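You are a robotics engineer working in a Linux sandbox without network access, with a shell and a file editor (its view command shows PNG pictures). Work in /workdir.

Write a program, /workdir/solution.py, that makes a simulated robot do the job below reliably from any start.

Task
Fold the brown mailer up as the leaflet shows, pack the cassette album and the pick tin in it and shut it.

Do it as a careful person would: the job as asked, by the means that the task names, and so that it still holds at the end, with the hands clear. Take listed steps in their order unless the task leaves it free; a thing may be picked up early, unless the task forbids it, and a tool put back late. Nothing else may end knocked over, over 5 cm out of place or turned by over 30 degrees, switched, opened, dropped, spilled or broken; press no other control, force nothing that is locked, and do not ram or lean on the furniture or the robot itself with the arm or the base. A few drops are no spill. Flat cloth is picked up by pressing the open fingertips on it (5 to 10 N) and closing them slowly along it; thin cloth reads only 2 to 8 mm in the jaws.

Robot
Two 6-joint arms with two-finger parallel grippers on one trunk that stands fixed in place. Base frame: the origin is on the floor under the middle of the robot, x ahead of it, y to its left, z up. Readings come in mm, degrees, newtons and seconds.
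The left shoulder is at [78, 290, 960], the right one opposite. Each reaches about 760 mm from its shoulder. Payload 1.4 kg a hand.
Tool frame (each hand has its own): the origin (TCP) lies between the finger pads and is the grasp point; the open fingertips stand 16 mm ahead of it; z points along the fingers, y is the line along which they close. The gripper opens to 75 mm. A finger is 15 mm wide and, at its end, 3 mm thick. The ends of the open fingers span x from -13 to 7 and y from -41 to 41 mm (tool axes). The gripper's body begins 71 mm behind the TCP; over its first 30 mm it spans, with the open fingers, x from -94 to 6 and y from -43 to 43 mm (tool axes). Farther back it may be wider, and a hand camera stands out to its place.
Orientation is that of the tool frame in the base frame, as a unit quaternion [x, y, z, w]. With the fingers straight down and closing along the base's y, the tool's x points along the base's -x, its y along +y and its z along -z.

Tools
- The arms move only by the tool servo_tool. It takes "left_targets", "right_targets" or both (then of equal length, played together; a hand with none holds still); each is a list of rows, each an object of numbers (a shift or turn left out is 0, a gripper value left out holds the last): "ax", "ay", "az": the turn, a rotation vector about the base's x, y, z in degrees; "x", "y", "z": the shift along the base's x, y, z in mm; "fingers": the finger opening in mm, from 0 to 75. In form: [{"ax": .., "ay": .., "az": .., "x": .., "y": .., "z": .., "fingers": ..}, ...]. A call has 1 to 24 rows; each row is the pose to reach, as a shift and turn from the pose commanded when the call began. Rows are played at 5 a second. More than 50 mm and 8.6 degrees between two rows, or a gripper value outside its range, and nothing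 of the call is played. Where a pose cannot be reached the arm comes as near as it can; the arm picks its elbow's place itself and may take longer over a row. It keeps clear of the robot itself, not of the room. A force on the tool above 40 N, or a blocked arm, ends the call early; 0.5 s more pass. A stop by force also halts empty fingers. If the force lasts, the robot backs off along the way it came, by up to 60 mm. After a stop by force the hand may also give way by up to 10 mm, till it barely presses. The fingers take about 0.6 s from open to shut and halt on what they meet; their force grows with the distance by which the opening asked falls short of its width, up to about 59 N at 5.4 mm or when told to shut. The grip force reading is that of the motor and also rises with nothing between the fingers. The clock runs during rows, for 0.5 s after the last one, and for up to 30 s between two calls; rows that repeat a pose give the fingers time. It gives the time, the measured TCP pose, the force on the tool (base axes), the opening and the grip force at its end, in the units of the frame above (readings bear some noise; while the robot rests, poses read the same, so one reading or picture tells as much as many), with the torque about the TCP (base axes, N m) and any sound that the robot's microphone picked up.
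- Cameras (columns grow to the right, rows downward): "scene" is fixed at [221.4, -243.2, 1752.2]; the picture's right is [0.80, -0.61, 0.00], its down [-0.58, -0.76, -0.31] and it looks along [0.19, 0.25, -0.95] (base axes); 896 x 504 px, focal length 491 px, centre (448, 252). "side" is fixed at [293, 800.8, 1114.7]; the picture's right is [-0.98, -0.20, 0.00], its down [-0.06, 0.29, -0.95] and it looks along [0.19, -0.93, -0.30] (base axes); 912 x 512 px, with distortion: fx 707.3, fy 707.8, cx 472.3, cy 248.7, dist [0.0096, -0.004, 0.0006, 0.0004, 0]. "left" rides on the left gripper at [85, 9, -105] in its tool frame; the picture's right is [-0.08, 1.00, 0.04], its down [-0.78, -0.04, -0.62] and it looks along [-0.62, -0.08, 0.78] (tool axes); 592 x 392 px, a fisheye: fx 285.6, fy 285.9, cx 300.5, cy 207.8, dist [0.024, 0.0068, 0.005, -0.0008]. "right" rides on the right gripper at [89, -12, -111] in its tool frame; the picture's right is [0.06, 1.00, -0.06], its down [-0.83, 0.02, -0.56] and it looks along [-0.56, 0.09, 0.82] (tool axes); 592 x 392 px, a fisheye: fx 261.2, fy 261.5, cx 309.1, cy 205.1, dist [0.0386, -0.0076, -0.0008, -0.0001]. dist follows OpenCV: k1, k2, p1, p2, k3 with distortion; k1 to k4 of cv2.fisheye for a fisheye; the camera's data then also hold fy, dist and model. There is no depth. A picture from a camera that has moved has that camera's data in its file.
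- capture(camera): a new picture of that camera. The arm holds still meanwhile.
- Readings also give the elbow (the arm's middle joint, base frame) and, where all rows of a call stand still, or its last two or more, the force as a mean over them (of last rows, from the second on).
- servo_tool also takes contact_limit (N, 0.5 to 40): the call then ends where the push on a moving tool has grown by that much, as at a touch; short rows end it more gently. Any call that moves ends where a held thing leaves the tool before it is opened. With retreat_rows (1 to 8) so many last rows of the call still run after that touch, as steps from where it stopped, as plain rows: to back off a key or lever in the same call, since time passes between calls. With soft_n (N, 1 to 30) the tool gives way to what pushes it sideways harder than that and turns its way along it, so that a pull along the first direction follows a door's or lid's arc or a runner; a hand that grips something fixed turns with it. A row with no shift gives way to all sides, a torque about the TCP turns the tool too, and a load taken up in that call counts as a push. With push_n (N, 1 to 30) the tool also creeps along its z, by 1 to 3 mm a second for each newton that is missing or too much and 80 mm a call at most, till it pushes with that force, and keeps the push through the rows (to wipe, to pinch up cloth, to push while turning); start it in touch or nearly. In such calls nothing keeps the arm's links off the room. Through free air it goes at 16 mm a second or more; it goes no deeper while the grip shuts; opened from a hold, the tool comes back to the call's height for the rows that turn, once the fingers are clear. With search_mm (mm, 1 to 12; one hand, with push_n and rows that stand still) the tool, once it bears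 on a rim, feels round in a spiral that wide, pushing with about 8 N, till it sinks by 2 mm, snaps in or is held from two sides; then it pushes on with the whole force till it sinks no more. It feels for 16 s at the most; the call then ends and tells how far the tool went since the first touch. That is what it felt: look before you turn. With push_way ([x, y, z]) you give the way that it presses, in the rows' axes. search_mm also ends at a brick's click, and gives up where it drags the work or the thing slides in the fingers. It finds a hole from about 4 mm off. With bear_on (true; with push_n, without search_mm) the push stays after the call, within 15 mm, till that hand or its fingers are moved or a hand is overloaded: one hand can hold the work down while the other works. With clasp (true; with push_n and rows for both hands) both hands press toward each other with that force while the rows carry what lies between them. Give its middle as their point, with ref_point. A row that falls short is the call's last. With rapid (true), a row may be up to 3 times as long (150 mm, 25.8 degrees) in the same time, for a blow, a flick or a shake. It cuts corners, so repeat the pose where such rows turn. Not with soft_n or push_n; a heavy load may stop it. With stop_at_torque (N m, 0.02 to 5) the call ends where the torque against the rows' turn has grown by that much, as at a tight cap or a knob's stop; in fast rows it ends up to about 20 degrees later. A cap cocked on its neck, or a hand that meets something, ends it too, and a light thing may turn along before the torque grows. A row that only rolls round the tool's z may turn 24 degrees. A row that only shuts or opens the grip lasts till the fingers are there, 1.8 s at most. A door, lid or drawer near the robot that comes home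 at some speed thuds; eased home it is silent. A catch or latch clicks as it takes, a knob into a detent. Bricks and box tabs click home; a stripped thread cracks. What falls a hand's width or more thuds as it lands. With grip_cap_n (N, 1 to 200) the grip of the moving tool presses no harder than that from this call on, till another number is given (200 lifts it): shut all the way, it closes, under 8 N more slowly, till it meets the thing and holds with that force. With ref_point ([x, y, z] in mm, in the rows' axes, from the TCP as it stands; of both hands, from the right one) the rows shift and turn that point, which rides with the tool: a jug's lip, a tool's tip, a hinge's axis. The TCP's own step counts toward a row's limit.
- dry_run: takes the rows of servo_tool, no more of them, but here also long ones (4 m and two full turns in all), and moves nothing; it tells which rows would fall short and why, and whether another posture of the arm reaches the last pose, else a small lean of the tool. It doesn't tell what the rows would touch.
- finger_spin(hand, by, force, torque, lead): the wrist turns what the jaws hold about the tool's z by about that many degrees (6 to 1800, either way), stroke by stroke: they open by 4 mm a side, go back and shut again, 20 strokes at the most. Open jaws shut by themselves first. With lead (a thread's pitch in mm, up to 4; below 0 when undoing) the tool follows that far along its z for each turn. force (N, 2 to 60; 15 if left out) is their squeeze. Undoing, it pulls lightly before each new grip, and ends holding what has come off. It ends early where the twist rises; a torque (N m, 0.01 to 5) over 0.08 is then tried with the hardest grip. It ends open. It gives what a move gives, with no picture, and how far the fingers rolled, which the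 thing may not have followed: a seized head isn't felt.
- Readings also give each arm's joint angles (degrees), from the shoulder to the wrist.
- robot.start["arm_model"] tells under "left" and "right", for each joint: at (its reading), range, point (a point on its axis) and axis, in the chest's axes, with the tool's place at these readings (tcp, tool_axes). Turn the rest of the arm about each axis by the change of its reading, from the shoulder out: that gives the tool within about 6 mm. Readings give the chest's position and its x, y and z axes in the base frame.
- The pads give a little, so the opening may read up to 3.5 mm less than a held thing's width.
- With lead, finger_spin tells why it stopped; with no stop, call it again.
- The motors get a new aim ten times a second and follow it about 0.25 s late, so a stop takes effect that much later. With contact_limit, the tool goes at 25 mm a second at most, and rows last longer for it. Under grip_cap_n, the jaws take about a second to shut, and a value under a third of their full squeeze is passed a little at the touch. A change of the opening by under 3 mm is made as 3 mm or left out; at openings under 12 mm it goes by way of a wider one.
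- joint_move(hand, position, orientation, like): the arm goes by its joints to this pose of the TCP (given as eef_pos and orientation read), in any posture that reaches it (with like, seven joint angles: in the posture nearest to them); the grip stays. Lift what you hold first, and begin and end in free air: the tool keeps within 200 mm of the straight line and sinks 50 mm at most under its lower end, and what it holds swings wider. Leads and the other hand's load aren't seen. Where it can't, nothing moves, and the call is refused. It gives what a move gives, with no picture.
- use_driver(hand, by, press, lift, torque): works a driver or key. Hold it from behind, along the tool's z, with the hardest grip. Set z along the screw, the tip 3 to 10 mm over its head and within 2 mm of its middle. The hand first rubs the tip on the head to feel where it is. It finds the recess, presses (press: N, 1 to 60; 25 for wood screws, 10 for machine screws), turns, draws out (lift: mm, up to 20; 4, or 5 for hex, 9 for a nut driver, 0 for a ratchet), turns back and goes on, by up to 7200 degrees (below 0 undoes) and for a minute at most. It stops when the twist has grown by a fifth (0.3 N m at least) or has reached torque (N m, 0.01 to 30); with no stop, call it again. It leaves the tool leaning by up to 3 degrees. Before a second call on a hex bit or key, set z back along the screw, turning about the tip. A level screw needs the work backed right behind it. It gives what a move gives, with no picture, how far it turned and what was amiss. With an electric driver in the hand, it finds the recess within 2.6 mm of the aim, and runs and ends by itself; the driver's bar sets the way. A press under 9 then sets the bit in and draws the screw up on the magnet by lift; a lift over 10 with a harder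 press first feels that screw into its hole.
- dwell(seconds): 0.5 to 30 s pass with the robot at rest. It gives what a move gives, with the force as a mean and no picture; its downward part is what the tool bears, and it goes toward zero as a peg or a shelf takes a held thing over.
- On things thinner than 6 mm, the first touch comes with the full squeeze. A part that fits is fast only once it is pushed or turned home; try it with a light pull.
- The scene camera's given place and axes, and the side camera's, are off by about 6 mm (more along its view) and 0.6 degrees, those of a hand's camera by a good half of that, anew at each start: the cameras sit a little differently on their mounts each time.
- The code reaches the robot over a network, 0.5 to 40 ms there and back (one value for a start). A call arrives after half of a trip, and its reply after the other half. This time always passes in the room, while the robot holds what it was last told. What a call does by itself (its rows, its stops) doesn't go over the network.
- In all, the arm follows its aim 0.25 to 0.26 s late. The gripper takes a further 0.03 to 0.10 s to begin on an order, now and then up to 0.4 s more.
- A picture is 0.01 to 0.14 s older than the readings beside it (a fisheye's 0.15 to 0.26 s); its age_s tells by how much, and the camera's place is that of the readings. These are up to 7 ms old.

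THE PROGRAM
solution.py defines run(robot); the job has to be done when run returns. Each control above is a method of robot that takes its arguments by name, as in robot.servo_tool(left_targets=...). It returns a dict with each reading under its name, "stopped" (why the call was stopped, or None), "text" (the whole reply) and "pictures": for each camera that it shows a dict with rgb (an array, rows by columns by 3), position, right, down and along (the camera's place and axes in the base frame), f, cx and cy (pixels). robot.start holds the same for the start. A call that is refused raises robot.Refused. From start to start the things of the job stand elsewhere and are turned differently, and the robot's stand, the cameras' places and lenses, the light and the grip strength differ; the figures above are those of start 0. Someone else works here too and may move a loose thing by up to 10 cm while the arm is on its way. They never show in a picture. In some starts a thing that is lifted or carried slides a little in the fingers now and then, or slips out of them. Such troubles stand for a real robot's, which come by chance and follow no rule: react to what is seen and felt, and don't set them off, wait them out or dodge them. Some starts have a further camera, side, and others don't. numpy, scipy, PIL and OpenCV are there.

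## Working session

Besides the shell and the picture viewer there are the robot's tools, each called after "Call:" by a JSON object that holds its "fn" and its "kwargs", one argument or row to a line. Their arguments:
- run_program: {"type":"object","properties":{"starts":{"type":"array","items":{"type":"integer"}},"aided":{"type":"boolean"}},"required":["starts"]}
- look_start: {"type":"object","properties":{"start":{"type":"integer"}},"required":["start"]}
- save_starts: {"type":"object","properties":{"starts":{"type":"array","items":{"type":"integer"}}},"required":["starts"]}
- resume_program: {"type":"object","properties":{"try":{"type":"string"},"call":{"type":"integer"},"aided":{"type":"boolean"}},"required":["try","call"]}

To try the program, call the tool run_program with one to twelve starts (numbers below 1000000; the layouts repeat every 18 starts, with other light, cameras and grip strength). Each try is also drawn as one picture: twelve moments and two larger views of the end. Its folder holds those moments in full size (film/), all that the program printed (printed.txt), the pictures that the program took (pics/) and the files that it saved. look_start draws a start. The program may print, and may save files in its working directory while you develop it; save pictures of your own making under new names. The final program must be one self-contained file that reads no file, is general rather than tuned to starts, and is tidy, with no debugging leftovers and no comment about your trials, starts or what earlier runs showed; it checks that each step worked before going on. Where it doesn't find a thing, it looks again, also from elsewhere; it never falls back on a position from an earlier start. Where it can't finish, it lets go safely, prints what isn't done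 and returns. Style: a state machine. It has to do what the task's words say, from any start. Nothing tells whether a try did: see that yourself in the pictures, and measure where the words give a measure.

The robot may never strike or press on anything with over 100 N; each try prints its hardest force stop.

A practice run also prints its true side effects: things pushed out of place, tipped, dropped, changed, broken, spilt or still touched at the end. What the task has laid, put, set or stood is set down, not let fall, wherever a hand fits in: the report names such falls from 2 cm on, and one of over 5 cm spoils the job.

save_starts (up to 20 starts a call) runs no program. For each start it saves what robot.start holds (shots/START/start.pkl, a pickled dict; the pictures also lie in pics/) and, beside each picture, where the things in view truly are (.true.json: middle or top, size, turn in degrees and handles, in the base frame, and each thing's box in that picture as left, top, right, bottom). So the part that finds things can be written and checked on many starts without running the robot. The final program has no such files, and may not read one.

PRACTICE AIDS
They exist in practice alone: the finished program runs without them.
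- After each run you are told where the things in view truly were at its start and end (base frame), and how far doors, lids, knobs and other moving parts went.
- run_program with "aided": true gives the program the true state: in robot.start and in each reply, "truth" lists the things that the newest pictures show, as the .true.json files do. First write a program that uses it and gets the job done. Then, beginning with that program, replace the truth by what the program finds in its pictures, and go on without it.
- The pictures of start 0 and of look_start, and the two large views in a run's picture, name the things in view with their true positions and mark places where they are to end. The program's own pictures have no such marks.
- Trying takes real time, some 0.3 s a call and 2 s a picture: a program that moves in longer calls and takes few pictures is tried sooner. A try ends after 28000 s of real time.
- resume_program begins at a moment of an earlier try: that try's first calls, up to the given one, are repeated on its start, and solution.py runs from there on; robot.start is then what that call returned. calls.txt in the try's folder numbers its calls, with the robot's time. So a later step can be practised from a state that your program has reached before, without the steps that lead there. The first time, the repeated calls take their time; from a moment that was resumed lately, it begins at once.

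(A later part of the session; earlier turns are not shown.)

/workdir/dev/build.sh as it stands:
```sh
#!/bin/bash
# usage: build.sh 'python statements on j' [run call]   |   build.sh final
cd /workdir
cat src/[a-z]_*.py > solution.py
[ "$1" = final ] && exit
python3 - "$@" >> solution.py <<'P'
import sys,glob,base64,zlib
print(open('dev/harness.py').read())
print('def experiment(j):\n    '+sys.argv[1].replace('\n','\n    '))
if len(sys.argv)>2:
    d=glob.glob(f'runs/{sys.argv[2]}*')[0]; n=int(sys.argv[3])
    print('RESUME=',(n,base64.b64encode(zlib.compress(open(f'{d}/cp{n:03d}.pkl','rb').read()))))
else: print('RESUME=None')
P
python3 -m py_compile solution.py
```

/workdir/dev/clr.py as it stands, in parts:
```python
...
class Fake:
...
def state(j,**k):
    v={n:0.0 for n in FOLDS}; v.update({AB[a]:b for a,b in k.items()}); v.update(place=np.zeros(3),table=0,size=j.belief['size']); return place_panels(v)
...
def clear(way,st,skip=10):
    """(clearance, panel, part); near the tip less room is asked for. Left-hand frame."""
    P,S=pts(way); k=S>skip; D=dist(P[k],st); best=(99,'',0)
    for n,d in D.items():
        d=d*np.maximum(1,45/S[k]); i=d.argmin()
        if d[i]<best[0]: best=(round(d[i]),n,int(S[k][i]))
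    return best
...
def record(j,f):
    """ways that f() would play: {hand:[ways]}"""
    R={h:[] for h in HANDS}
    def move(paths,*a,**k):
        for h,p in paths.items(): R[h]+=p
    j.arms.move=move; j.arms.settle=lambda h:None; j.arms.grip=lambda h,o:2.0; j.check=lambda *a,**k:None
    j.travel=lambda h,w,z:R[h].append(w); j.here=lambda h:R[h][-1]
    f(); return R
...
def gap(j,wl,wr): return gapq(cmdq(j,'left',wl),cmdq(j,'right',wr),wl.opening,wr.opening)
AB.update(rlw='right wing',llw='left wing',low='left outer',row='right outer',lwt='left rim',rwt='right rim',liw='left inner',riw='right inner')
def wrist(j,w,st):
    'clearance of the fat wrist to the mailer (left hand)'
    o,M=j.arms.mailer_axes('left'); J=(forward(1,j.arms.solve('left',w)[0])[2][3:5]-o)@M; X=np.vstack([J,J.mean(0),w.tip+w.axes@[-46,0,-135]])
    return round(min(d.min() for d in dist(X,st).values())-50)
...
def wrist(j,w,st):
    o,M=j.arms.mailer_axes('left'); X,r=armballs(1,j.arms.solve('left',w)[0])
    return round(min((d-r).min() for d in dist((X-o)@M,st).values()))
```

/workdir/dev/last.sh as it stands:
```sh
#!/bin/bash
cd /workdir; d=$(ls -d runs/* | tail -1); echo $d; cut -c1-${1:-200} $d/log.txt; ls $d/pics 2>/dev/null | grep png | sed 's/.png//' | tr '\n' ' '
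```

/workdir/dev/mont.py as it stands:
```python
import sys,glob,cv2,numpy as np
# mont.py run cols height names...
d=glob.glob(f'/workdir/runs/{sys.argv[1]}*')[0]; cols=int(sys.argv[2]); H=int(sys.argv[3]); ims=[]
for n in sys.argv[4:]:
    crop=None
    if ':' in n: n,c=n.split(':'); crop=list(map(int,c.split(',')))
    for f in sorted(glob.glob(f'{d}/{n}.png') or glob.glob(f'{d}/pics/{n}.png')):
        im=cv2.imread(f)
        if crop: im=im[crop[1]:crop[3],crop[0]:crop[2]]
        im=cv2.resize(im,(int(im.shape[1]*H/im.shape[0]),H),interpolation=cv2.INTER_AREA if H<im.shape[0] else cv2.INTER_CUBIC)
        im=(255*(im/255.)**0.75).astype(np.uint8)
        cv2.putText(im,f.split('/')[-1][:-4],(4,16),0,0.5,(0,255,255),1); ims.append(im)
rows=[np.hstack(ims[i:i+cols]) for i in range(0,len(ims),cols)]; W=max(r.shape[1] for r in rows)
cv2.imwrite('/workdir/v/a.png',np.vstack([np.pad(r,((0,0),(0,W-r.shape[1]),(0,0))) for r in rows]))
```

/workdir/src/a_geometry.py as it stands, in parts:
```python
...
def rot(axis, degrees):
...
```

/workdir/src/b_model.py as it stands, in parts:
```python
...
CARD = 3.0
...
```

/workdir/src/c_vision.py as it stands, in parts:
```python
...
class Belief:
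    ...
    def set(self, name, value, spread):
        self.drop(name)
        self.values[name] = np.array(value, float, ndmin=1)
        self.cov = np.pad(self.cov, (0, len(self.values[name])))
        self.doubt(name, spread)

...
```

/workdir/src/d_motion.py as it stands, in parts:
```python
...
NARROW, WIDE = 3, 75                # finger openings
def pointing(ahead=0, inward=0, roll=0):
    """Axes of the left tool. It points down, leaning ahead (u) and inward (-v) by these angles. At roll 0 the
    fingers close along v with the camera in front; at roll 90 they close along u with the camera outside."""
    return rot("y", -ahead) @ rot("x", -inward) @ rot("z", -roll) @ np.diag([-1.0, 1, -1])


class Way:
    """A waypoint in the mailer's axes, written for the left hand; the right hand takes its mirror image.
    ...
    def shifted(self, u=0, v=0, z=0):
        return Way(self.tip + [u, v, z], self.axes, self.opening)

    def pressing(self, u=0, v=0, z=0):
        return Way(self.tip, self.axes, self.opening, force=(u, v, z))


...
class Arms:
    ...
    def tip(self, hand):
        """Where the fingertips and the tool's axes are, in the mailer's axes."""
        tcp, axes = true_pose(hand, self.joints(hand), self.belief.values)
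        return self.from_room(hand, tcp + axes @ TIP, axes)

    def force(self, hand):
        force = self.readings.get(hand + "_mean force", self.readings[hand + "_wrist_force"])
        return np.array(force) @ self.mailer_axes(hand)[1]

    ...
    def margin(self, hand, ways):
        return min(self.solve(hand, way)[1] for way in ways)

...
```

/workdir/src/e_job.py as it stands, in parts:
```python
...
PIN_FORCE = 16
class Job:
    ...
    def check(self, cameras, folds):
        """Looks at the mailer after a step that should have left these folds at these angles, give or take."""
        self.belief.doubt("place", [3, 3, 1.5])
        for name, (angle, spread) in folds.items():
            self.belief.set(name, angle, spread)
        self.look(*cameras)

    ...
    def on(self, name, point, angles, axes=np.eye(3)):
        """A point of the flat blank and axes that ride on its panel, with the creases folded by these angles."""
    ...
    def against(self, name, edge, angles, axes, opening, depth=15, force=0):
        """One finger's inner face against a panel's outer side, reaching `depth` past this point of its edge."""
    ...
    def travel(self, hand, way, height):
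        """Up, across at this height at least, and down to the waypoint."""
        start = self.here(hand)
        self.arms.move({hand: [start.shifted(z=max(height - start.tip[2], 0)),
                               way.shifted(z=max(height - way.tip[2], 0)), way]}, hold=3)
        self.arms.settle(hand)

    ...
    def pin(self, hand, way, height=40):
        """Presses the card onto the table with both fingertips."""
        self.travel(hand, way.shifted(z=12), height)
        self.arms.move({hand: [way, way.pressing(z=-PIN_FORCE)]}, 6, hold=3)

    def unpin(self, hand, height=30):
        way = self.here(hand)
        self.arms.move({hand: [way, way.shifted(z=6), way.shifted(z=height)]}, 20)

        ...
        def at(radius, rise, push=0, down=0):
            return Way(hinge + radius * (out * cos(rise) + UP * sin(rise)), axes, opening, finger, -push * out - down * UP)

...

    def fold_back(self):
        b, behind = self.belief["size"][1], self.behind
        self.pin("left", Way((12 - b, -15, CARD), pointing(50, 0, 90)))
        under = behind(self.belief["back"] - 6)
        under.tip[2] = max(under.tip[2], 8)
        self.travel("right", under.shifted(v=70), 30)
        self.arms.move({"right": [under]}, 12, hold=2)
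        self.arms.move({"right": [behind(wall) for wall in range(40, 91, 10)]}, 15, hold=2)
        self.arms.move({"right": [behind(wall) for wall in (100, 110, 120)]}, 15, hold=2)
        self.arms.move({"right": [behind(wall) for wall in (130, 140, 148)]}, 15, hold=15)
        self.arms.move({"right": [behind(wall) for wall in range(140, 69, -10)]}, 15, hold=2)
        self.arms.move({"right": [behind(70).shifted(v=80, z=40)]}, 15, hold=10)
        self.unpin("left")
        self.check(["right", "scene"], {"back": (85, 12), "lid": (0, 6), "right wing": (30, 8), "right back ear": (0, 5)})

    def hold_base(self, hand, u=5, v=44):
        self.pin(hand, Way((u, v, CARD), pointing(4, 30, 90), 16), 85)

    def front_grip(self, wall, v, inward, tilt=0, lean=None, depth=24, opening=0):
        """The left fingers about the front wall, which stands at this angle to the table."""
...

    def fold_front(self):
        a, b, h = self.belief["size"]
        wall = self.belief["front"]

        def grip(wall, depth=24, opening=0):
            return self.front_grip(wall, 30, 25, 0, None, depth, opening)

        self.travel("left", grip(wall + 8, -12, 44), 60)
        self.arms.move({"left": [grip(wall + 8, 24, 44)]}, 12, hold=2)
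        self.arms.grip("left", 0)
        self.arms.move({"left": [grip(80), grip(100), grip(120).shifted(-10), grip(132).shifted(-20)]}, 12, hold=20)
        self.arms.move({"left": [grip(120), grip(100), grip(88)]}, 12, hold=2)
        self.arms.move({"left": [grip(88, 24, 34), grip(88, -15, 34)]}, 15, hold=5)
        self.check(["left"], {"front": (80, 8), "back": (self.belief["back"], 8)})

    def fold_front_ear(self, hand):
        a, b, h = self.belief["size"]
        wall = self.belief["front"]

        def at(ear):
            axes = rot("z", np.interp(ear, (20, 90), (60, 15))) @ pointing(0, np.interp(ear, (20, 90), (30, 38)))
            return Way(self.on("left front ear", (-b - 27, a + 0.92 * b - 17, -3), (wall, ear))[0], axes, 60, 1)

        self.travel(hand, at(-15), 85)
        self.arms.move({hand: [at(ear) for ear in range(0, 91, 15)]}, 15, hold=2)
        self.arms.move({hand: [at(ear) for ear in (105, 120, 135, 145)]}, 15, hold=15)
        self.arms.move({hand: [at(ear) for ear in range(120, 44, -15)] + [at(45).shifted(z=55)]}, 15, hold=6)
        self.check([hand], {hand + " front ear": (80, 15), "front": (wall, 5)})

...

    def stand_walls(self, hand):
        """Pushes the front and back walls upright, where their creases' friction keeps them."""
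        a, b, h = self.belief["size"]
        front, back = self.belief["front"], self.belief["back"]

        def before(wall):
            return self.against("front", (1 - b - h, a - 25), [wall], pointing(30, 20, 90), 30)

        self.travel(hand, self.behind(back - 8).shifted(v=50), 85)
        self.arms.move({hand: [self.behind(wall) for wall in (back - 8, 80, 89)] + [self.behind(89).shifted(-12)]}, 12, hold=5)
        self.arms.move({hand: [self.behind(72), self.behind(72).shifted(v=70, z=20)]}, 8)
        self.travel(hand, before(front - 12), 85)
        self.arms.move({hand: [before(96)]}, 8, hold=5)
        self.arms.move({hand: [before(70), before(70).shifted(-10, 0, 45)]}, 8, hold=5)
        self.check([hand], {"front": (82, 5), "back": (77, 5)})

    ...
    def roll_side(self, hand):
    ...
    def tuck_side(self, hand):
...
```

Call:
{"fn": "resume_program", "kwargs": {
  "try": "048_start0",
  "call": 149,
  "aided": true
}}

```text
start 0: the program ran to its end; ended at 363 s after 5 calls; force stops 1, the hardest at 50 N; side effects: order is still touched; order right side is still touched; order right inner is still touched; picture: runs/049_start0/film.png
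truly, at the start (base frame, mm): brown mailer middle [386.0, 23.0, 739.0], turned -93.0 degrees; cassette album middle [509.0, 304.0, 771.0], turned -88.0 degrees; brown mailer inside top [390.0, 23.0, 740.0], turned -93.0 degrees; pick tin middle [470.0, -324.0, 746.0], turned 140.0 degrees; brown mailer left front ear middle [308.0, 147.0, 739.0], turned to -0.0 degrees (shut 90.0, open 0.0); brown mailer left outer wall middle [393.0, 151.0, 739.0], turned to -0.0 degrees (shut 90.0, open 0.0); brown mailer left wall top middle [394.0, 183.0, 739.0], turned to 0.0 degrees (shut 90.0, open 0.0); brown mailer front wall middle [301.0, 27.0, 739.0], turned to 0.0 degrees (shut 90.0, open 0.0); brown mailer left inner wall middle [396.0, 215.0, 739.0], turned to 0.0 degrees (shut 90.0, open 0.0); brown mailer left back ear middle [477.0, 139.0, 739.0], turned to 0.0 degrees (shut 90.0, open 0.0); brown mailer back wall middle [472.0, 19.0, 739.0], turned to -0.0 degrees (shut 90.0, open 0.0); brown mailer right front ear middle [296.0, -93.0, 739.0], turned to -0.0 degrees (shut 90.0, open 0.0); brown mailer right outer wall middle [380.0, -104.0, 739.0], turned to -0.0 degrees (shut 90.0, open 0.0); brown mailer left lid wing middle [562.0, 123.0, 739.0], turned to 0.0 degrees (shut 90.0, open 0.0); brown mailer lid middle [556.0, 15.0, 739.0], turned to -0.0 degrees (shut 90.0, open 0.0); brown mailer right wall top middle [378.0, -137.0, 739.0], turned to 0.0 degrees (shut 90.0, open 0.0)
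truly, at the end (base frame, mm): brown mailer middle [402.0, -47.0, 739.0], turned -95.0 degrees; cassette album middle [509.0, 304.0, 771.0], turned -88.0 degrees; brown mailer inside top [406.0, -47.0, 740.0], turned -95.0 degrees; pick tin middle [470.0, -324.0, 746.0], turned 140.0 degrees; brown mailer right inner wall middle [395.0, -121.0, 785.0], turned to 111.3 degrees (shut 90.0, open 0.0); brown mailer right wall top middle [393.0, -144.0, 801.0], turned to 20.0 degrees (shut 90.0, open 0.0); brown mailer right outer wall middle [393.0, -145.0, 768.0], turned to 89.7 degrees (shut 90.0, open 0.0); brown mailer right front ear middle [353.0, -138.0, 773.0], turned to 89.9 degrees (shut 90.0, open 0.0); brown mailer right back ear middle [436.0, -145.0, 774.0], turned to 89.4 degrees (shut 90.0, open 0.0); brown mailer left back ear middle [453.0, 48.0, 774.0], turned to 80.5 degrees (shut 90.0, open 0.0); brown mailer left front ear middle [370.0, 57.0, 773.0], turned to 77.7 degrees (shut 90.0, open 0.0); brown mailer left outer wall middle [413.0, 81.0, 739.0], turned to 0.1 degrees (shut 90.0, open 0.0); brown mailer back wall middle [468.0, -52.0, 767.0], turned to 70.1 degrees (shut 90.0, open 0.0); brown mailer front wall middle [337.0, -41.0, 767.0], turned to 72.8 degrees (shut 90.0, open 0.0); brown mailer right lid wing middle [473.0, -156.0, 852.0], turned to 43.9 degrees (shut 90.0, open 0.0); brown mailer left wall top middle [416.0, 113.0, 739.0], turned to 0.0 degrees (shut 90.0, open 0.0)
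truly, parts that move: brown mailer left front ear turns from 90 (shut) to 0 (open) degrees: -0 at the start, -0 to 77.7 on the way, 77.7 at the end; brown mailer left outer wall turns from 90 (shut) to 0 (open) degrees: -0 at the start, -0 to 0.1 on the way, 0.1 at the end; brown mailer left wall top turns from 90 (shut) to 0 (open) degrees: 0 at the start, 0 to 0 on the way, 0 at the end; brown mailer front wall turns from 90 (shut) to 0 (open) degrees: 0 at the start, 0 to 74 on the way, 72.8 at the end; brown mailer left inner wall turns from 90 (shut) to 0 (open) degrees: 0 at the start, 0 to 0 on the way, 0 at the end; brown mailer left back ear turns from 90 (shut) to 0 (open) degrees: 0 at the start, 0 to 80.5 on the way, 80.5 at the end; brown mailer back wall turns from 90 (shut) to 0 (open) degrees: -0 at the start, -0 to 70.7 on the way, 70.1 at the end; brown mailer right front ear turns from 90 (shut) to 0 (open) degrees: -0 at the start, -0 to 89.9 on the way, 89.9 at the end
```

```bash
cd /workdir && dev/last.sh
```

```text
runs/049_start0
149 AID (-1.4 0.1 -0.1) 0 bm=[402,-46,739]-95/0 ca=[509,304,771]-88/0 pt=[470,-324,746]140/0 lfe=78 F=73 lbe=80 B=69 rfe=88 row=84 llw=-1 L=1 rwt=55 riw=40 rbe=87 rlw=44
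150 tuck_side r(-5 85 58) e(2 -6 1) F(-2 -1 4)  bm=[402,-47,739]-95/0 rwt=38 riw=70
151 tuck_side r(-2 82 42) e(4 -5 4) F(-2 0 9)  rfe=89 row=89 rwt=26 riw=100 rbe=89
152 tuck_side r(-4 86 37) e(2 -1 7) F(-11 4 31)  B=70 rfe=90 row=90 rwt=20 riw=110
   !! 153 {'stopped': 'stopped in row 3 (right hand): the force on the tool passed its limit at 50 N (the readings are from after the stop); the commanded pose is now the measured one', 'stopped in ro
153 tuck_side r(-2 85 42) e(4 -10 18) F(-8 6 17)  riw=111
File "solution.py", line 649, in move | File "solution.py", line 680, in play | <run_path>.Failed: a move was stopped: stopped in row 3 (right hand): the force on the tool passed its limit at 50 N (th
154 snap ('scene',) 
END bm=[402,-47,739]-95/0 ca=[509,304,771]-88/0 pt=[470,-324,746]140/0 lfe=78 F=73 lbe=80 B=70 rfe=90 row=90 llw=-1 L=1 rwt=20 riw=111 rbe=89 rlw=44
201_scene 
```

```bash
cd /workdir
python3 - <<'E'
from dev.ed import *
sub('fold_back','''
    def fold_back(self):
        a, b, h = self.belief["size"]
        behind, hold = self.behind, Way((12 - b, -15, CARD), pointing(50, 0, 90))
        aside = [hold, hold.shifted(z=8), hold.shifted(v=a + 135, z=8)]
        self.pin("left", hold)
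        under = behind(self.belief["back"] - 6)
        under.tip[2] = max(under.tip[2], 8)
        self.travel("right", under.shifted(v=70), 30)
        self.arms.move({"right": [under]}, 12)
        self.arms.move({"right": [behind(wall) for wall in range(40, 141, 10)] + [behind(146)]}, 15, hold=5)
        self.arms.move({"left": aside}, 25)
        self.arms.move({"right": [behind(155), behind(164)]}, 6, hold=20)
        self.arms.move({"right": [behind(155), behind(146)]}, 10)
        self.arms.move({"left": aside[::-1] + [hold.pressing(z=-PIN_FORCE)]}, 25, hold=2)
        self.arms.move({"right": [behind(wall) for wall in range(140, 79, -10)] + [behind(80).shifted(v=80, z=40)]}, 15)
        self.unpin("left")
        self.check(["right", "scene"], {"back": (90, 10), "lid": (0, 6), "right wing": (30, 8), "right back ear": (0, 5)})
''')
sub('fold_front','''
    def fold_front(self):
        a, b, h = self.belief["size"]

        def before(wall, force=1):
            axes = pointing(np.interp(wall, (50, 110), (38, 48)), 28, 90)
            return self.against("front", (1 - b - h, 16), [wall], axes, np.interp(wall, (110, 145), (34, 20)), 14, force * wall / 30)

        self.pin("right", Way((18, 22, CARD), pointing(10, 34, 90), NARROW), 85)
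        self.travel("left", before(self.belief["front"] - 12, 0), 60)
        self.arms.move({"left": [before(wall) for wall in (60, 75, 90)]}, 8, hold=2)
        self.arms.move({"left": [before(wall) for wall in (100, 115, 130)]}, 8, hold=2)
        self.arms.move({"left": [before(wall) for wall in (145, 160)]}, 8, hold=20)
        self.arms.move({"left": [before(wall, 0.3) for wall in range(150, 79, -10)] + [before(75, 0).shifted(-25, 0, 50)]}, 15, hold=5)
        self.check(["left"], {"front": (90, 10)})
''')
from dev.clr import *
j=job((393,-33,5)); j.belief.set('front',53,0)
R=record(j,j.fold_front); hold=R['right'][-1]; st=state(j,B=90,rlw=32)
print(clear(hold,st),wrist(j,hold,st))
for w in R['left'][:10]: print(w.tip.round(),round(j.arms.margin('left',[w])),gap(j,w,hold),clear(w,st)[:2])
j.belief.set('back',31,0); R=record(j,j.fold_back); print([round(j.arms.margin('left',[w])) for w in R['left']],j.arms.margin('right',R['right']), low(R['left'][5],260))
E
```

```text
(7, 'lid', 100) -16
[-82.  16.  36.] 13 29 (45, 'front')
[-70.  16.  48.] 18 9 (54, 'front')
[-60.  16.  53.] 21 2 (57, 'front')
[-50.  16.  56.] 23 4 (58, 'front')
[-43.  16.  56.] 23 1 (57, 'front')
[-33.  16.  53.] 23 3 (53, 'front')
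[-25.  16.  46.] 22 2 (47, 'front')
[-19.  16.  36.] 19 4 (39, 'base')
[-13.  16.  26.] 17 6 (29, 'base')
[-17.  16.  33.] 18 4 (36, 'base')
[10, 8, 8, 8, 9, -1, -1, 9, 8, 8, 8, 9, 13] 5.2460983758493995 65
```

```bash
cd /workdir && cat > /tmp/t.py <<'E'
import sys; sys.path.insert(0,'/workdir')
from dev.clr import *
import itertools
j=job((400,-10,0)); a,b,h=j.belief['size']; st=state(j,B=90,rlw=32,F=90); st2=state(j,B=90,rlw=32,F=135); st3=state(j,B=90,F=160)
pins=[]
for u,v,ah,iw,ro in itertools.product((8,20),(10,30,50),(0,10,20,28),(30,38,46,54),(-50,-20,0,30,60,90,120)):
    w=Way((u,v,3),pointing(ah,iw,ro),3,force=(0,0,-16))
    if j.arms.margin('right',[w])<4: continue
    c=min(clear(w,st)[0],wrist(j,w,st))
    if c>5 and min(clear(w,st2)[0],clear(w,st3)[0])>8: pins.append(((u,v,ah,iw,ro),w,c))
print(len(pins))
res=[]
for v,ah,iw,ro in itertools.product((0,20),(45,52),(20,30,38),(60,90)):
    ws=[j.against("front",(1-b-h,v),[wall],pointing(ah,iw,ro),20,14,wall/30) for wall in (90,160)]
    if j.arms.margin('left',ws)<3 or clear(ws[1],state(j,B=90),20)[0]<15: continue
    for k,p,c in pins:
        g=min(gap(j,w,p) for w in ws)
        res.append((min(g,35)-0.6*(v+k[1])+min(c,15)*.5,g,c,(v,ah,iw,ro),k))
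for r in sorted(res)[::-1][:12]: print(r[1:])
E
python3 /tmp/t.py
```

```text
0
```

```bash
cd /workdir && cat > /tmp/t.py <<'E'
import sys; sys.path.insert(0,'/workdir')
from dev.clr import *
import itertools
j=job((400,-10,0)); a,b,h=j.belief['size']; st=state(j,B=80,llw=32,F=90); st2=state(j,B=80,F=135); st3=state(j,B=80,F=160)
pins=[]
for u,v,ah,iw,ro in itertools.product((15,25),(10,30,50),(5,15,22),(30,38,46),(-50,-20,10,60,90,120)):
    w=Way((u,v,3),pointing(ah,iw,ro),3,force=(-3,0,-20))
    if j.arms.margin('right',[w])<4: continue
    c=min(clear(w,st)[0],wrist(j,w,st))
    if c>3 and min(clear(w,st2)[0],clear(w,st3)[0])>8: pins.append(((u,v,ah,iw,ro),w,c))
print(len(pins))
res=[]
for v,ah,iw,ro in itertools.product((0,20,40),(45,52),(20,30,38),(60,90)):
    ws=[j.against("front",(1-b-h,v),[wall],pointing(ah,iw,ro),20,12,wall/30) for wall in (90,160)]
    if j.arms.margin('left',ws)<3 or clear(ws[1],state(j,B=90),20)[0]<15: continue
    for k,p,c in pins:
        g=min(gap(j,w,p) for w in ws)
        res.append((min(g,35)-0.4*(v+k[1])+min(c,15)*.5,g,c,(v,ah,iw,ro),k))
for r in sorted(res)[::-1][:10]: print(r[1:])
E
python3 /tmp/t.py
```

```text
9
(32, 17, (40, 52, 38, 90), (25, 10, 15, 38, 90))
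(40, 7, (20, 52, 38, 90), (25, 30, 5, 38, 120))
(38, 7, (20, 45, 38, 90), (25, 30, 5, 38, 120))
(31, 17, (40, 45, 38, 90), (25, 10, 15, 38, 90))
(30, 11, (20, 52, 38, 90), (25, 30, 15, 38, 90))
(30, 11, (20, 45, 38, 90), (25, 30, 15, 38, 90))
(23, 7, (0, 52, 38, 90), (25, 30, 5, 38, 120))
(46, 11, (40, 52, 38, 90), (25, 30, 15, 38, 90))
(45, 11, (40, 45, 38, 90), (25, 30, 15, 38, 90))
(29, 7, (20, 52, 30, 90), (25, 30, 5, 38, 120))
```

```bash
cd /workdir && python3 - <<'E'
from dev.ed import *
sub('fold_front','''
    def fold_front(self):
        a, b, h = self.belief["size"]
        hold = Way((25, 25, CARD), pointing(14, 38, 90))

        def before(wall, force=0):
            axes = pointing(*(np.interp(wall, (50, 110), keys) for keys in ((36, 48), (22, 36))), 90)
            return self.against("front", (1 - b - h, 30), [wall], axes, np.interp(wall, (110, 145), (34, 20)), 12, force)

        def sweep(walls, forces, hold_rows=0):
            ways = [before(wall, force) for wall, force in zip(walls, forces)]
            self.arms.move({"left": ways, "right": [hold.pressing(-way.force[0], 0, -20) for way in ways]}, 8, hold_rows)

        self.pin("right", hold, 85)
        self.travel("left", before(self.belief["front"] - 12), 60)
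        sweep((60, 75, 90), (1, 2, 3), 2)
        sweep((100, 115, 130), (4, 5, 5), 2)
        sweep((145, 160), (5, 5), 20)
        sweep((145, 130, 115, 100, 85), (3, 2, 1, 0, 0))
        self.arms.move({"left": [before(75).shifted(-25, 0, 50)]}, 15, hold=5)
        self.unpin("right", 80)
        self.check(["left"], {"front": (90, 10)})
''')
rep("hold.shifted(v=a + 135, z=8)]","Way((12 - b, a + 100, 15), pointing(30, 0, 90))]")
E
dev/build.sh 'j.check([]); j.fold_back(); need("B",70); j.raise_front(); need("F",40); j.fold_front(); need("F",62); snap("scene")' 024 41
```

```text
(no output)
```

Call:
{"fn": "resume_program", "kwargs": {
  "try": "024_start0",
  "call": 41,
  "aided": true
}}

```text
start 0: the program ran to its end; ended at 167 s after 37 calls; force stops 0; side effects: none; picture: runs/050_start0/film.png
truly, at the start (base frame, mm): brown mailer middle [386.0, 23.0, 739.0], turned -93.0 degrees; cassette album middle [509.0, 304.0, 771.0], turned -88.0 degrees; brown mailer inside top [390.0, 23.0, 740.0], turned -93.0 degrees; pick tin middle [470.0, -324.0, 746.0], turned 140.0 degrees; brown mailer left front ear middle [308.0, 147.0, 739.0], turned to -0.0 degrees (shut 90.0, open 0.0); brown mailer left outer wall middle [393.0, 151.0, 739.0], turned to -0.0 degrees (shut 90.0, open 0.0); brown mailer left wall top middle [394.0, 183.0, 739.0], turned to 0.0 degrees (shut 90.0, open 0.0); brown mailer front wall middle [301.0, 27.0, 739.0], turned to 0.0 degrees (shut 90.0, open 0.0); brown mailer left inner wall middle [396.0, 215.0, 739.0], turned to 0.0 degrees (shut 90.0, open 0.0); brown mailer left back ear middle [477.0, 139.0, 739.0], turned to 0.0 degrees (shut 90.0, open 0.0); brown mailer back wall middle [472.0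, 19.0, 739.0], turned to -0.0 degrees (shut 90.0, open 0.0); brown mailer right front ear middle [296.0, -93.0, 739.0], turned to -0.0 degrees (shut 90.0, open 0.0); brown mailer right outer wall middle [380.0, -104.0, 739.0], turned to -0.0 degrees (shut 90.0, open 0.0); brown mailer left lid wing middle [562.0, 123.0, 739.0], turned to 0.0 degrees (shut 90.0, open 0.0); brown mailer lid middle [556.0, 15.0, 739.0], turned to -0.0 degrees (shut 90.0, open 0.0); brown mailer right wall top middle [378.0, -137.0, 739.0], turned to 0.0 degrees (shut 90.0, open 0.0)
truly, at the end (base frame, mm): brown mailer middle [377.0, -45.0, 739.0], turned -87.0 degrees; cassette album middle [509.0, 304.0, 771.0], turned -88.0 degrees; brown mailer inside top [380.0, -45.0, 740.0], turned -87.0 degrees; pick tin middle [470.0, -324.0, 746.0], turned 140.0 degrees; brown mailer lid middle [472.0, -40.0, 846.0], turned to -0.3 degrees (shut 90.0, open 0.0); brown mailer back wall middle [443.0, -42.0, 767.0], turned to 70.3 degrees (shut 90.0, open 0.0); brown mailer right lid wing middle [467.0, -145.0, 850.0], turned to 32.2 degrees (shut 90.0, open 0.0); brown mailer front wall middle [319.0, -48.0, 768.0], turned to 86.8 degrees (shut 90.0, open 0.0); brown mailer right back ear middle [450.0, -161.0, 765.0], turned to -1.3 degrees (shut 90.0, open 0.0); brown mailer right outer wall middle [384.0, -173.0, 739.0], turned to 0.4 degrees (shut 90.0, open 0.0); brown mailer left front ear middle [302.0, 69.0, 766.0], turned to -24.8 degrees (shut 90.0, open 0.0); brown mailer right front ear middle [315.0, -166.0, 766.0], turned to -24.8 degrees (shut 90.0, open 0.0); brown mailer tuck flap middle [499.0, -38.0, 921.0], turned to 0.5 degrees (shut 90.0, open 0.0); brown mailer right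 wall top middle [386.0, -205.0, 739.0], turned to 0.0 degrees (shut 90.0, open 0.0); brown mailer left lid wing middle [466.0, 68.0, 847.0], turned to 0.1 degrees (shut 90.0, open 0.0); brown mailer left back ear middle [436.0, 78.0, 765.0], turned to -1.3 degrees (shut 90.0, open 0.0)
truly, parts that move: brown mailer left front ear turns from 90 (shut) to 0 (open) degrees: -0 at the start, -50.7 to 1 on the way, -24.8 at the end; brown mailer left outer wall turns from 90 (shut) to 0 (open) degrees: -0 at the start, -0 to 1 on the way, 0.5 at the end; brown mailer left wall top turns from 90 (shut) to 0 (open) degrees: 0 at the start, 0 to 0.1 on the way, 0 at the end; brown mailer front wall turns from 90 (shut) to 0 (open) degrees: 0 at the start, 0 to 152.6 on the way, 86.8 at the end; brown mailer left inner wall turns from 90 (shut) to 0 (open) degrees: 0 at the start, 0 to 0 on the way, 0 at the end; brown mailer left back ear turns from 90 (shut) to 0 (open) degrees: 0 at the start, -1.3 to 0.1 on the way, -1.3 at the end; brown mailer back wall turns from 90 (shut) to 0 (open) degrees: -0 at the start, -0 to 141.9 on the way, 70.3 at the end; brown mailer right front ear turns from 90 (shut) to 0 (open) degrees: -0 at the start, -50.7 to 0.1 on the way, -24.8 at the end
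```

```bash
cd /workdir && dev/last.sh
```

```text
runs/050_start0
41 AID (0.0 0.0 0.0) 0 bm=[391,-37,739]-85/0 ca=[509,304,771]-88/0 pt=[470,-324,746]140/0 lfe=1 low=1 B=31 rlw=32
42 travel l(-44 -19 14) e(1 -4 -1) F(0 1 1)  
43 pin l(-43 -14 3) e(1 1 0) F(-1 0 15)  bm=[392,-37,739]-86/0
44 travel r(131 140 16) e(3 1 0) F(-3 -1 1)  
45 fold_back r(123 70 14) e(-6 1 -3) F(1 3 -2)  bm=[391,-36,739]-85/0 low=0 L=-1 rlw=41
46 fold_back r(21 66 44) e(14 -3 2) F(6 1 2)  bm=[391,-35,739]-85/0 F=1 B=138 row=1 L=0 rbe=-6 rlw=32
47 fold_back l(-45 205 16) e(0 7 1) F(0 0 -1)  bm=[389,-24,739]-97/0 B=134 row=0 L=-1 rbe=-1
48 fold_back r(0 56 37) e(3 -13 12) F(2 1 9)  bm=[387,-23,739]-97/0 B=142 L=-3 rbe=-12
49 fold_back r(7 65 47) e(0 -4 4) F(2 -1 3)  bm=[386,-23,739]-97/0 B=133 L=-1 rbe=-1
50 fold_back l(-44 -14 3) e(0 1 0) F(-2 0 15)  bm=[371,-42,739]-84/0 B=135 L=1
51 fold_back r(75 149 103) e(0 0 1) F(-2 0 1)  lbe=-1 B=82
52 unpin l(-42 -11 34) e(2 3 1) F(1 -2 -2)  bm=[371,-42,739]-85/0
54 AID (0.2 0.1 0.2) [165, 257] 
55 travel l(-114 34 64) e(2 4 0) F(0 -1 0) M-4  
57 travel r(35 168 154) e(-5 0 -1) F(1 0 0) M1  
58 raise_front r(64 38 159) e(3 -2 2) F(-1 1 0)  
59 raise_front r(155 41 124) e(1 1 1) F(-2 1 0)  bm=[375,-42,758]-84/20 B=70 L=0
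60 raise_front l(-85 31 51) e(-2 1 -1) F(0 0 0)  bm=[375,-42,759]-84/20
61 raise_front l(-83 30 51) e(-1 0 -1) F(0 0 1) M1  
63 raise_front r(41 168 156) e(1 0 1) F(1 0 0) l(-78 30 56) e(3 0 3) F(0 -1 0) M1  bm=[375,-41,755]-84/17 F=20 B=69
64 raise_front l(-33 23 36) e(12 -7 3) F(1 0 7)  bm=[388,-49,739]-85/0 F=105 B=70
65 raise_front l(-73 29 34) e(0 -1 2) F(0 -1 1)  bm=[369,-45,740]-85/0 F=62
66 raise_front l(-92 26 67) e(-1 -4 1) F(0 0 -1)  bm=[369,-45,739]-85/0 F=56
67 AID (0.0 0.1 -0.2) [129] 
68 travel r(25 25 15) e(0 0 0) F(0 0 0)  
69 pin r(21 25 1) e(-4 0 -2) F(-5 6 26)  bm=[370,-44,739]-85/0
70 travel l(-81 30 39) e(-1 0 -1) F(0 0 1)  
71 sweep l(-46 34 58) e(1 4 -2) F(-3 1 1) r(16 26 -2) e(-9 1 -5) F(-1 4 25)  F=86
72 sweep l(-18 36 45) e(2 6 -3) F(-4 2 3) r(15 26 -3) e(-10 1 -6) F(-1 4 24)  lfe=0 F=132
73 sweep l(-3 33 31) e(5 3 4) F(-9 6 11) r(20 27 -1) e(-5 2 -4) F(-1 5 25)  bm=[377,-45,739]-87/0 lfe=-51 F=153 rfe=-51
74 sweep l(-49 24 65) e(2 -6 6) F(1 0 -2) r(22 27 -1) e(-3 2 -4) F(-3 5 25)  lfe=-25 F=87 rfe=-25
75 fold_front l(-82 27 110) e(1 -3 4) F(0 0 -1)  
76 unpin r(29 26 82) e(7 -1 2) F(0 0 -1)  
77 AID (-0.2 0.3 -0.1) [81] 
78 snap ('scene',) 
END bm=[377,-45,739]-87/0 ca=[509,304,771]-88/0 pt=[470,-324,746]140/0 lfe=-25 F=87 lbe=-1 B=70 rfe=-25 rbe=-1 rlw=32
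055_right 071_right 072_scene 089_left 101_left 102_scene 
```

```bash
cd /workdir
python3 - <<'E'
from dev.ed import *
sub('stand_walls','''
    def hold_ears(self, hand):
        """A fingertip on each ear's top edge: drawing them together and down pulls both walls upright."""
        a, b, h = self.belief["size"]
        ends = [self.on("left " + name + " ear", (way * (b + 0.8 * h), a + 0.7 * b, CARD / 2),
                        (self.belief[name], self.belief[f"{hand} {name} ear"]))[0] for name, way in (("front", -1), ("back", 1))]
        v, top = np.mean(ends, 0)[1], np.max(ends, 0)[2]
        axes = pointing(0, 12, 90)
        self.travel(hand, Way((0, v, top + 14), axes, WIDE), 85)
        self.arms.move({hand: [Way((0, v, top), axes, WIDE).pressing(z=-4)]}, 5, hold=2)
        self.arms.move({hand: [Way((0, v, 0.9 * h), axes, 45).pressing(z=-6)]}, 3, hold=2)
        self.arms.move({hand: [Way((0, v, 0.8 * h), axes, 24).pressing(z=-8)]}, 3, hold=3)
''')
from dev.clr import *
j=job((400,-44,-5))
for n,x in (('front',73),('back',69),('left front ear',78),('left back ear',80)): j.belief.set(n,x,0)
H=record(j,lambda:j.hold_ears('left'))['left']; R=record(j,lambda:j.tuck_side('right'))['right']; st=state(j,B=90,F=90)
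for w in H: print(w.tip.round(),round(j.arms.margin('left',[w])),clear(w,st),wrist(j,w,st),[gap(j,w,x) for x in R[:4]])
E
dev/build.sh 'j.check([]); j.unpin("left",70); j.hold_ears("left"); snap("left"); need("F",82); need("B",82); j.tuck_side("right"); snap("scene")' 048 149
```

```text
[  0. 101.  74.] 39 (2, 'lid', 52) 14 [31, 58, 59, 61]
[  0. 101.  60.] 41 (2, 'lid', 52) 0 [33, 60, 60, 61]
[  0. 101.  52.] 43 (13, 'left wing', 100) -8 [35, 60, 61, 62]
[  0. 101.  46.] 44 (13, 'left wing', 100) -14 [35, 61, 62, 63]
```

Call:
{"fn": "resume_program", "kwargs": {
  "try": "048_start0",
  "call": 149,
  "aided": true
}}

```text
start 0: the program ran to its end; ended at 366 s after 7 calls; force stops 0; side effects: order left front ear is still touched; order left back ear is still touched; order right inner is still touched; picture: runs/051_start0/film.png
truly, at the start (base frame, mm): brown mailer middle [386.0, 23.0, 739.0], turned -93.0 degrees; cassette album middle [509.0, 304.0, 771.0], turned -88.0 degrees; brown mailer inside top [390.0, 23.0, 740.0], turned -93.0 degrees; pick tin middle [470.0, -324.0, 746.0], turned 140.0 degrees; brown mailer left front ear middle [308.0, 147.0, 739.0], turned to -0.0 degrees (shut 90.0, open 0.0); brown mailer left outer wall middle [393.0, 151.0, 739.0], turned to -0.0 degrees (shut 90.0, open 0.0); brown mailer left wall top middle [394.0, 183.0, 739.0], turned to 0.0 degrees (shut 90.0, open 0.0); brown mailer front wall middle [301.0, 27.0, 739.0], turned to 0.0 degrees (shut 90.0, open 0.0); brown mailer left inner wall middle [396.0, 215.0, 739.0], turned to 0.0 degrees (shut 90.0, open 0.0); brown mailer left back ear middle [477.0, 139.0, 739.0], turned to 0.0 degrees (shut 90.0, open 0.0); brown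 mailer back wall middle [472.0, 19.0, 739.0], turned to -0.0 degrees (shut 90.0, open 0.0); brown mailer right front ear middle [296.0, -93.0, 739.0], turned to -0.0 degrees (shut 90.0, open 0.0); brown mailer right outer wall middle [380.0, -104.0, 739.0], turned to -0.0 degrees (shut 90.0, open 0.0); brown mailer left lid wing middle [562.0, 123.0, 739.0], turned to 0.0 degrees (shut 90.0, open 0.0); brown mailer lid middle [556.0, 15.0, 739.0], turned to -0.0 degrees (shut 90.0, open 0.0); brown mailer right wall top middle [378.0, -137.0, 739.0], turned to 0.0 degrees (shut 90.0, open 0.0)
truly, at the end (base frame, mm): brown mailer middle [401.0, -49.0, 739.0], turned -95.0 degrees; cassette album middle [509.0, 304.0, 771.0], turned -88.0 degrees; brown mailer inside top [405.0, -49.0, 740.0], turned -95.0 degrees; pick tin middle [470.0, -324.0, 746.0], turned 140.0 degrees; brown mailer right inner wall middle [395.0, -121.0, 802.0], turned to 39.9 degrees (shut 90.0, open 0.0); brown mailer left back ear middle [452.0, 48.0, 773.0], turned to 76.3 degrees (shut 90.0, open 0.0); brown mailer left front ear middle [376.0, 55.0, 768.0], turned to 75.0 degrees (shut 90.0, open 0.0); brown mailer right wall top middle [392.0, -152.0, 799.0], turned to 56.8 degrees (shut 90.0, open 0.0); brown mailer left outer wall middle [411.0, 79.0, 739.0], turned to 0.0 degrees (shut 90.0, open 0.0); brown mailer right front ear middle [361.0, -141.0, 768.0], turned to 88.7 degrees (shut 90.0, open 0.0); brown mailer right outer wall middle [392.0, -150.0, 768.0], turned to 82.4 degrees (shut 90.0, open 0.0); brown mailer left wall top middle [414.0, 111.0, 739.0], turned to 0.0 degrees (shut 90.0, open 0.0); brown mailer front wall middle [343.0, -44.0, 768.0], turned to 87.5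 degrees (shut 90.0, open 0.0); brown mailer right back ear middle [435.0, -148.0, 774.0], turned to 86.5 degrees (shut 90.0, open 0.0); brown mailer left inner wall middle [417.0, 143.0, 739.0], turned to -0.0 degrees (shut 90.0, open 0.0); brown mailer left lid wing middle [504.0, 52.0, 847.0], turned to -1.4 degrees (shut 90.0, open 0.0)
truly, parts that move: brown mailer left front ear turns from 90 (shut) to 0 (open) degrees: -0 at the start, -0 to 77.7 on the way, 75 at the end; brown mailer left outer wall turns from 90 (shut) to 0 (open) degrees: -0 at the start, -0 to 0.1 on the way, 0 at the end; brown mailer left wall top turns from 90 (shut) to 0 (open) degrees: 0 at the start, 0 to 0 on the way, 0 at the end; brown mailer front wall turns from 90 (shut) to 0 (open) degrees: 0 at the start, 0 to 87.5 on the way, 87.5 at the end; brown mailer left inner wall turns from 90 (shut) to 0 (open) degrees: 0 at the start, 0 to 0 on the way, -0 at the end; brown mailer left back ear turns from 90 (shut) to 0 (open) degrees: 0 at the start, 0 to 80.5 on the way, 76.3 at the end; brown mailer back wall turns from 90 (shut) to 0 (open) degrees: -0 at the start, -0 to 69 on the way, 69 at the end; brown mailer right front ear turns from 90 (shut) to 0 (open) degrees: -0 at the start, -0 to 88.7 on the way, 88.7 at the end
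```

```bash
cd /workdir && dev/last.sh
```

```text
runs/051_start0
149 AID (-1.4 0.1 -0.1) 0 bm=[402,-46,739]-95/0 ca=[509,304,771]-88/0 pt=[470,-324,746]140/0 lfe=78 F=73 lbe=80 B=69 rfe=88 row=84 llw=-1 L=1 rwt=55 riw=40 rbe=87 rlw=44
150 unpin l(8 43 73) e(5 -3 1) F(0 0 -2)  bm=[402,-47,739]-95/0
151 travel l(3 102 74) e(3 -1 -1) F(0 0 1)  bm=[402,-48,739]-95/0
152 hold_ears l(-3 104 59) e(-3 1 -2) F(-1 1 3)  F=74
153 hold_ears l(-4 105 54) e(-4 2 1) F(-1 1 8)  lfe=76 F=78 row=83 rwt=56
154 hold_ears l(1 105 45) e(1 2 -2) F(1 1 5)  bm=[401,-49,739]-95/0 lfe=75 F=88 lbe=76 rfe=89 row=82 rwt=57 rbe=86
155 snap ('left',) 
File "solution.py", line 1090, in experiment | File "solution.py", line 1078, in need | <run_path>.Failed: B=69.0 | 
156 snap ('scene',) 
END bm=[401,-49,739]-95/0 ca=[509,304,771]-88/0 pt=[470,-324,746]140/0 lfe=75 F=88 lbe=76 B=69 rfe=89 row=82 llw=-1 L=1 rwt=57 riw=40 rbe=86 rlw=44
202_left 203_scene 
```

```bash
cd /workdir && python3 dev/mont.py 051 2 440 202_left:100,30,520,392 203_scene:330,130,590,350
```

```text
(no output)
```

View /workdir/v/a.png

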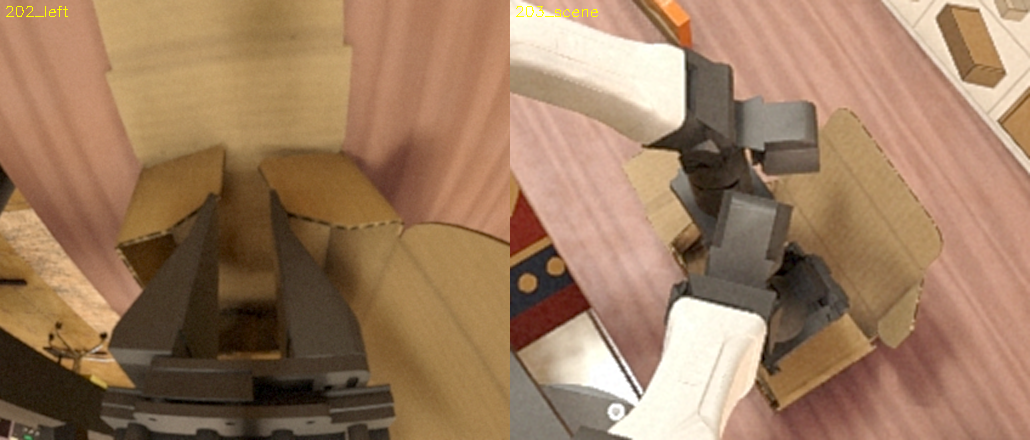

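```bash
cd /workdir
python3 - <<'E'
from dev.ed import *
sub('hold_ears','''
    def stand_front(self, hand):
        """Pushes the front wall upright, where its crease's friction keeps it."""
        a, b, h = self.belief["size"]

        def before(wall):
            return self.against("front", (1 - b - h, a - 25), [wall], pointing(30, 20, 90), 30)

        self.travel(hand, before(self.belief["front"] - 12), 85)
        self.arms.move({hand: [before(99)]}, 8, hold=3)
        self.arms.move({hand: [before(75), before(75).shifted(-10, 0, 45)]}, 8, hold=5)
        self.check([hand], {"front": (86, 5)})

    def hold_ear(self, hand, ear=72):
        """Takes the back ear and pulls the back wall upright by it, till the ear bears on the table."""
        a, b, h = self.belief["size"]
        back, now = self.belief["back"], self.belief[hand + " back ear"]

        def grip(wall, ear, height=0.4 * h, opening=0):
            axes = rot("y", 90) @ rot("z", -90) @ pointing(38)
            return Way(*self.on("left back ear", (b + height, a + 0.6 * b, CARD / 2), (wall, ear), axes), opening)

        self.travel(hand, grip(back, now, h + 8, 36), 85)
        self.arms.move({hand: [grip(back, now, opening=36)]}, 12, hold=2)
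        self.arms.grip(hand, 0)
        self.arms.move({hand: [grip(90, ear), grip(92, ear).pressing(z=-10)]}, 5, hold=2)
''')
from dev.clr import *
j=job((400,-44,-5))
for n,x in (('front',73),('back',69),('left front ear',78),('left back ear',80),('right rim',24)): j.belief.set(n,x,0)
H=record(j,lambda:j.hold_ear('left'))['left']; R=record(j,lambda:j.roll_side('right'))['right']
for w,B in zip(H,(69,69,90,90)):
    st=state(j,B=B,F=86,lfe=80); print(w.tip.round(),w.axes[:,2].round(2),round(j.arms.margin('left',[w])),clear(w,st),wrist(j,w,st))
print([gap(j,w,x) for x in R])
E
```

```text
[47. 99. 76.] [ 0.3 -0.1 -0.9] 49 (13, 'tuck', 78) 48
[32. 99. 37.] [ 0.3 -0.1 -0.9] 58 (3, 'left wing', 78) 26
[ 22. 105.  24.] [ 0.6 -0.2 -0.8] 54 (3, 'left wing', 78) 27
[ 21. 105.  23.] [ 0.6 -0.2 -0.8] 52 (3, 'left front ear', 34) 33
[274, 253, 225, 209, 189, 167, 143, 119, 94, 88, 84, 97, 70, 97, 98, 100, 100, 101, 104, 108, 108, 109]
```

```bash
cd /workdir && python3 - <<'E'
from dev.ed import *
sub('fold_back','''
    def fold_back(self):
        b, behind = self.belief["size"][1], self.behind
        self.pin("left", Way((12 - b, -15, CARD), pointing(50, 0, 90)))
        under = behind(self.belief["back"] - 6)
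        under.tip[2] = max(under.tip[2], 8)
        self.travel("right", under.shifted(v=70), 30)
        self.arms.move({"right": [under]}, 12)
        self.arms.move({"right": [behind(wall) for wall in range(40, 141, 10)] + [behind(150).pressing(-2, 0, -5)]}, 15, hold=20)
        self.arms.move({"right": [behind(wall) for wall in range(140, 79, -10)] + [behind(78).shifted(v=80, z=40)]}, 15)
        self.unpin("left")
        self.check(["right", "scene"], {"back": (82, 10), "lid": (0, 6), "right wing": (30, 8), "right back ear": (0, 5)})
''')
rep("sweep((145, 160), (5, 5), 20)","sweep((145, 155), (5, 5), 20)")
rep("@ pointing(38)","@ pointing(42)")
rep('''        self.travel(hand, at(-15), 85)
''','''        self.travel(hand, at(self.belief[hand + " front ear"] - 15), 85)
''')
E
dev/build.sh 'j.check([]); j.fold_back(); need("B",70); QUIET.append(1); j.raise_front(); need("F",40); j.fold_front(); need("F",75); j.hold_base("right"); j.fold_back_ear("left"); j.fold_front_ear("left"); j.hook_side("left"); j.travel("left",Way((0,230,90),pointing(10,20,30)),60); j.unpin("right",80); j.travel("right",Way((0,170,90),pointing(0,30,60)),90); j.hold_base("left"); j.fold_back_ear("right"); j.fold_front_ear("right"); j.stand_front("right"); j.hook_side("right"); j.travel("right",Way((0,230,60),pointing(10,20,0)),60); j.unpin("left",70); j.check(HANDS); QUIET.pop(); j.hold_ear("left"); need("rwt",12); j.roll_side("right"); snap("scene")' 024 41
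```

```text
(no output)
```

Call:
{"fn": "resume_program", "kwargs": {
  "try": "024_start0",
  "call": 41,
  "aided": true
}}

```text
start 0: the program ran to its end; ended at 146 s after 30 calls; force stops 1, the hardest at 40 N; side effects: order is still touched; order front is still touched; picture: runs/052_start0/film.png
truly, at the start (base frame, mm): brown mailer middle [386.0, 23.0, 739.0], turned -93.0 degrees; cassette album middle [509.0, 304.0, 771.0], turned -88.0 degrees; brown mailer inside top [390.0, 23.0, 740.0], turned -93.0 degrees; pick tin middle [470.0, -324.0, 746.0], turned 140.0 degrees; brown mailer left front ear middle [308.0, 147.0, 739.0], turned to -0.0 degrees (shut 90.0, open 0.0); brown mailer left outer wall middle [393.0, 151.0, 739.0], turned to -0.0 degrees (shut 90.0, open 0.0); brown mailer left wall top middle [394.0, 183.0, 739.0], turned to 0.0 degrees (shut 90.0, open 0.0); brown mailer front wall middle [301.0, 27.0, 739.0], turned to 0.0 degrees (shut 90.0, open 0.0); brown mailer left inner wall middle [396.0, 215.0, 739.0], turned to 0.0 degrees (shut 90.0, open 0.0); brown mailer left back ear middle [477.0, 139.0, 739.0], turned to 0.0 degrees (shut 90.0, open 0.0); brown mailer back wall middle [472.0, 19.0, 739.0], turned to -0.0 degrees (shut 90.0, open 0.0); brown mailer right front ear middle [296.0, -93.0, 739.0], turned to -0.0 degrees (shut 90.0, open 0.0); brown mailer right outer wall middle [380.0, -104.0, 739.0], turned to -0.0 degrees (shut 90.0, open 0.0); brown mailer left lid wing middle [562.0, 123.0, 739.0], turned to 0.0 degrees (shut 90.0, open 0.0); brown mailer lid middle [556.0, 15.0, 739.0], turned to -0.0 degrees (shut 90.0, open 0.0); brown mailer right wall top middle [378.0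, -137.0, 739.0], turned to 0.0 degrees (shut 90.0, open 0.0)
truly, at the end (base frame, mm): brown mailer middle [393.0, -37.0, 739.0], turned -86.0 degrees; cassette album middle [509.0, 304.0, 771.0], turned -88.0 degrees; brown mailer inside top [397.0, -37.0, 740.0], turned -86.0 degrees; pick tin middle [470.0, -324.0, 746.0], turned 140.0 degrees; brown mailer front wall middle [358.0, -40.0, 758.0], turned to 139.9 degrees (shut 90.0, open 0.0); brown mailer back wall middle [460.0, -33.0, 766.0], turned to 68.0 degrees (shut 90.0, open 0.0); brown mailer left front ear middle [346.0, 79.0, 761.0], turned to -12.2 degrees (shut 90.0, open 0.0); brown mailer right outer wall middle [402.0, -165.0, 739.0], turned to 0.2 degrees (shut 90.0, open 0.0); brown mailer right back ear middle [470.0, -152.0, 764.0], turned to -4.6 degrees (shut 90.0, open 0.0); brown mailer right front ear middle [363.0, -159.0, 761.0], turned to -12.2 degrees (shut 90.0, open 0.0); brown mailer left outer wall middle [384.0, 90.0, 739.0], turned to 0.3 degrees (shut 90.0, open 0.0); brown mailer lid middle [492.0, -31.0, 844.0], turned to -0.5 degrees (shut 90.0, open 0.0); brown mailer right wall top middle [404.0, -197.0, 739.0], turned to 0.0 degrees (shut 90.0, open 0.0); brown mailer left back ear middle [453.0, 87.0, 764.0], turned to -4.6 degrees (shut 90.0, open 0.0); brown mailer left wall top middle [382.0, 122.0, 739.0], turned to 0.1 degrees (shut 90.0, open 0.0); brown mailer right lid wing middle [489.0, -136.0, 849.0], turned to 32.2 degrees (shut 90.0, open 0.0)
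truly, parts that move: brown mailer left front ear turns from 90 (shut) to 0 (open) degrees: -0 at the start, -12.5 to 1 on the way, -12.2 at the end; brown mailer left outer wall turns from 90 (shut) to 0 (open) degrees: -0 at the start, -0 to 0.7 on the way, 0.3 at the end; brown mailer left wall top turns from 90 (shut) to 0 (open) degrees: 0 at the start, 0 to 0.1 on the way, 0.1 at the end; brown mailer front wall turns from 90 (shut) to 0 (open) degrees: 0 at the start, 0 to 139.9 on the way, 139.9 at the end; brown mailer left inner wall turns from 90 (shut) to 0 (open) degrees: 0 at the start, 0 to 0 on the way, 0 at the end; brown mailer left back ear turns from 90 (shut) to 0 (open) degrees: 0 at the start, -4.6 to 0.1 on the way, -4.6 at the end; brown mailer back wall turns from 90 (shut) to 0 (open) degrees: -0 at the start, -0 to 142.5 on the way, 68 at the end; brown mailer right front ear turns from 90 (shut) to 0 (open) degrees: -0 at the start, -12.5 to -0 on the way, -12.2 at the end
```

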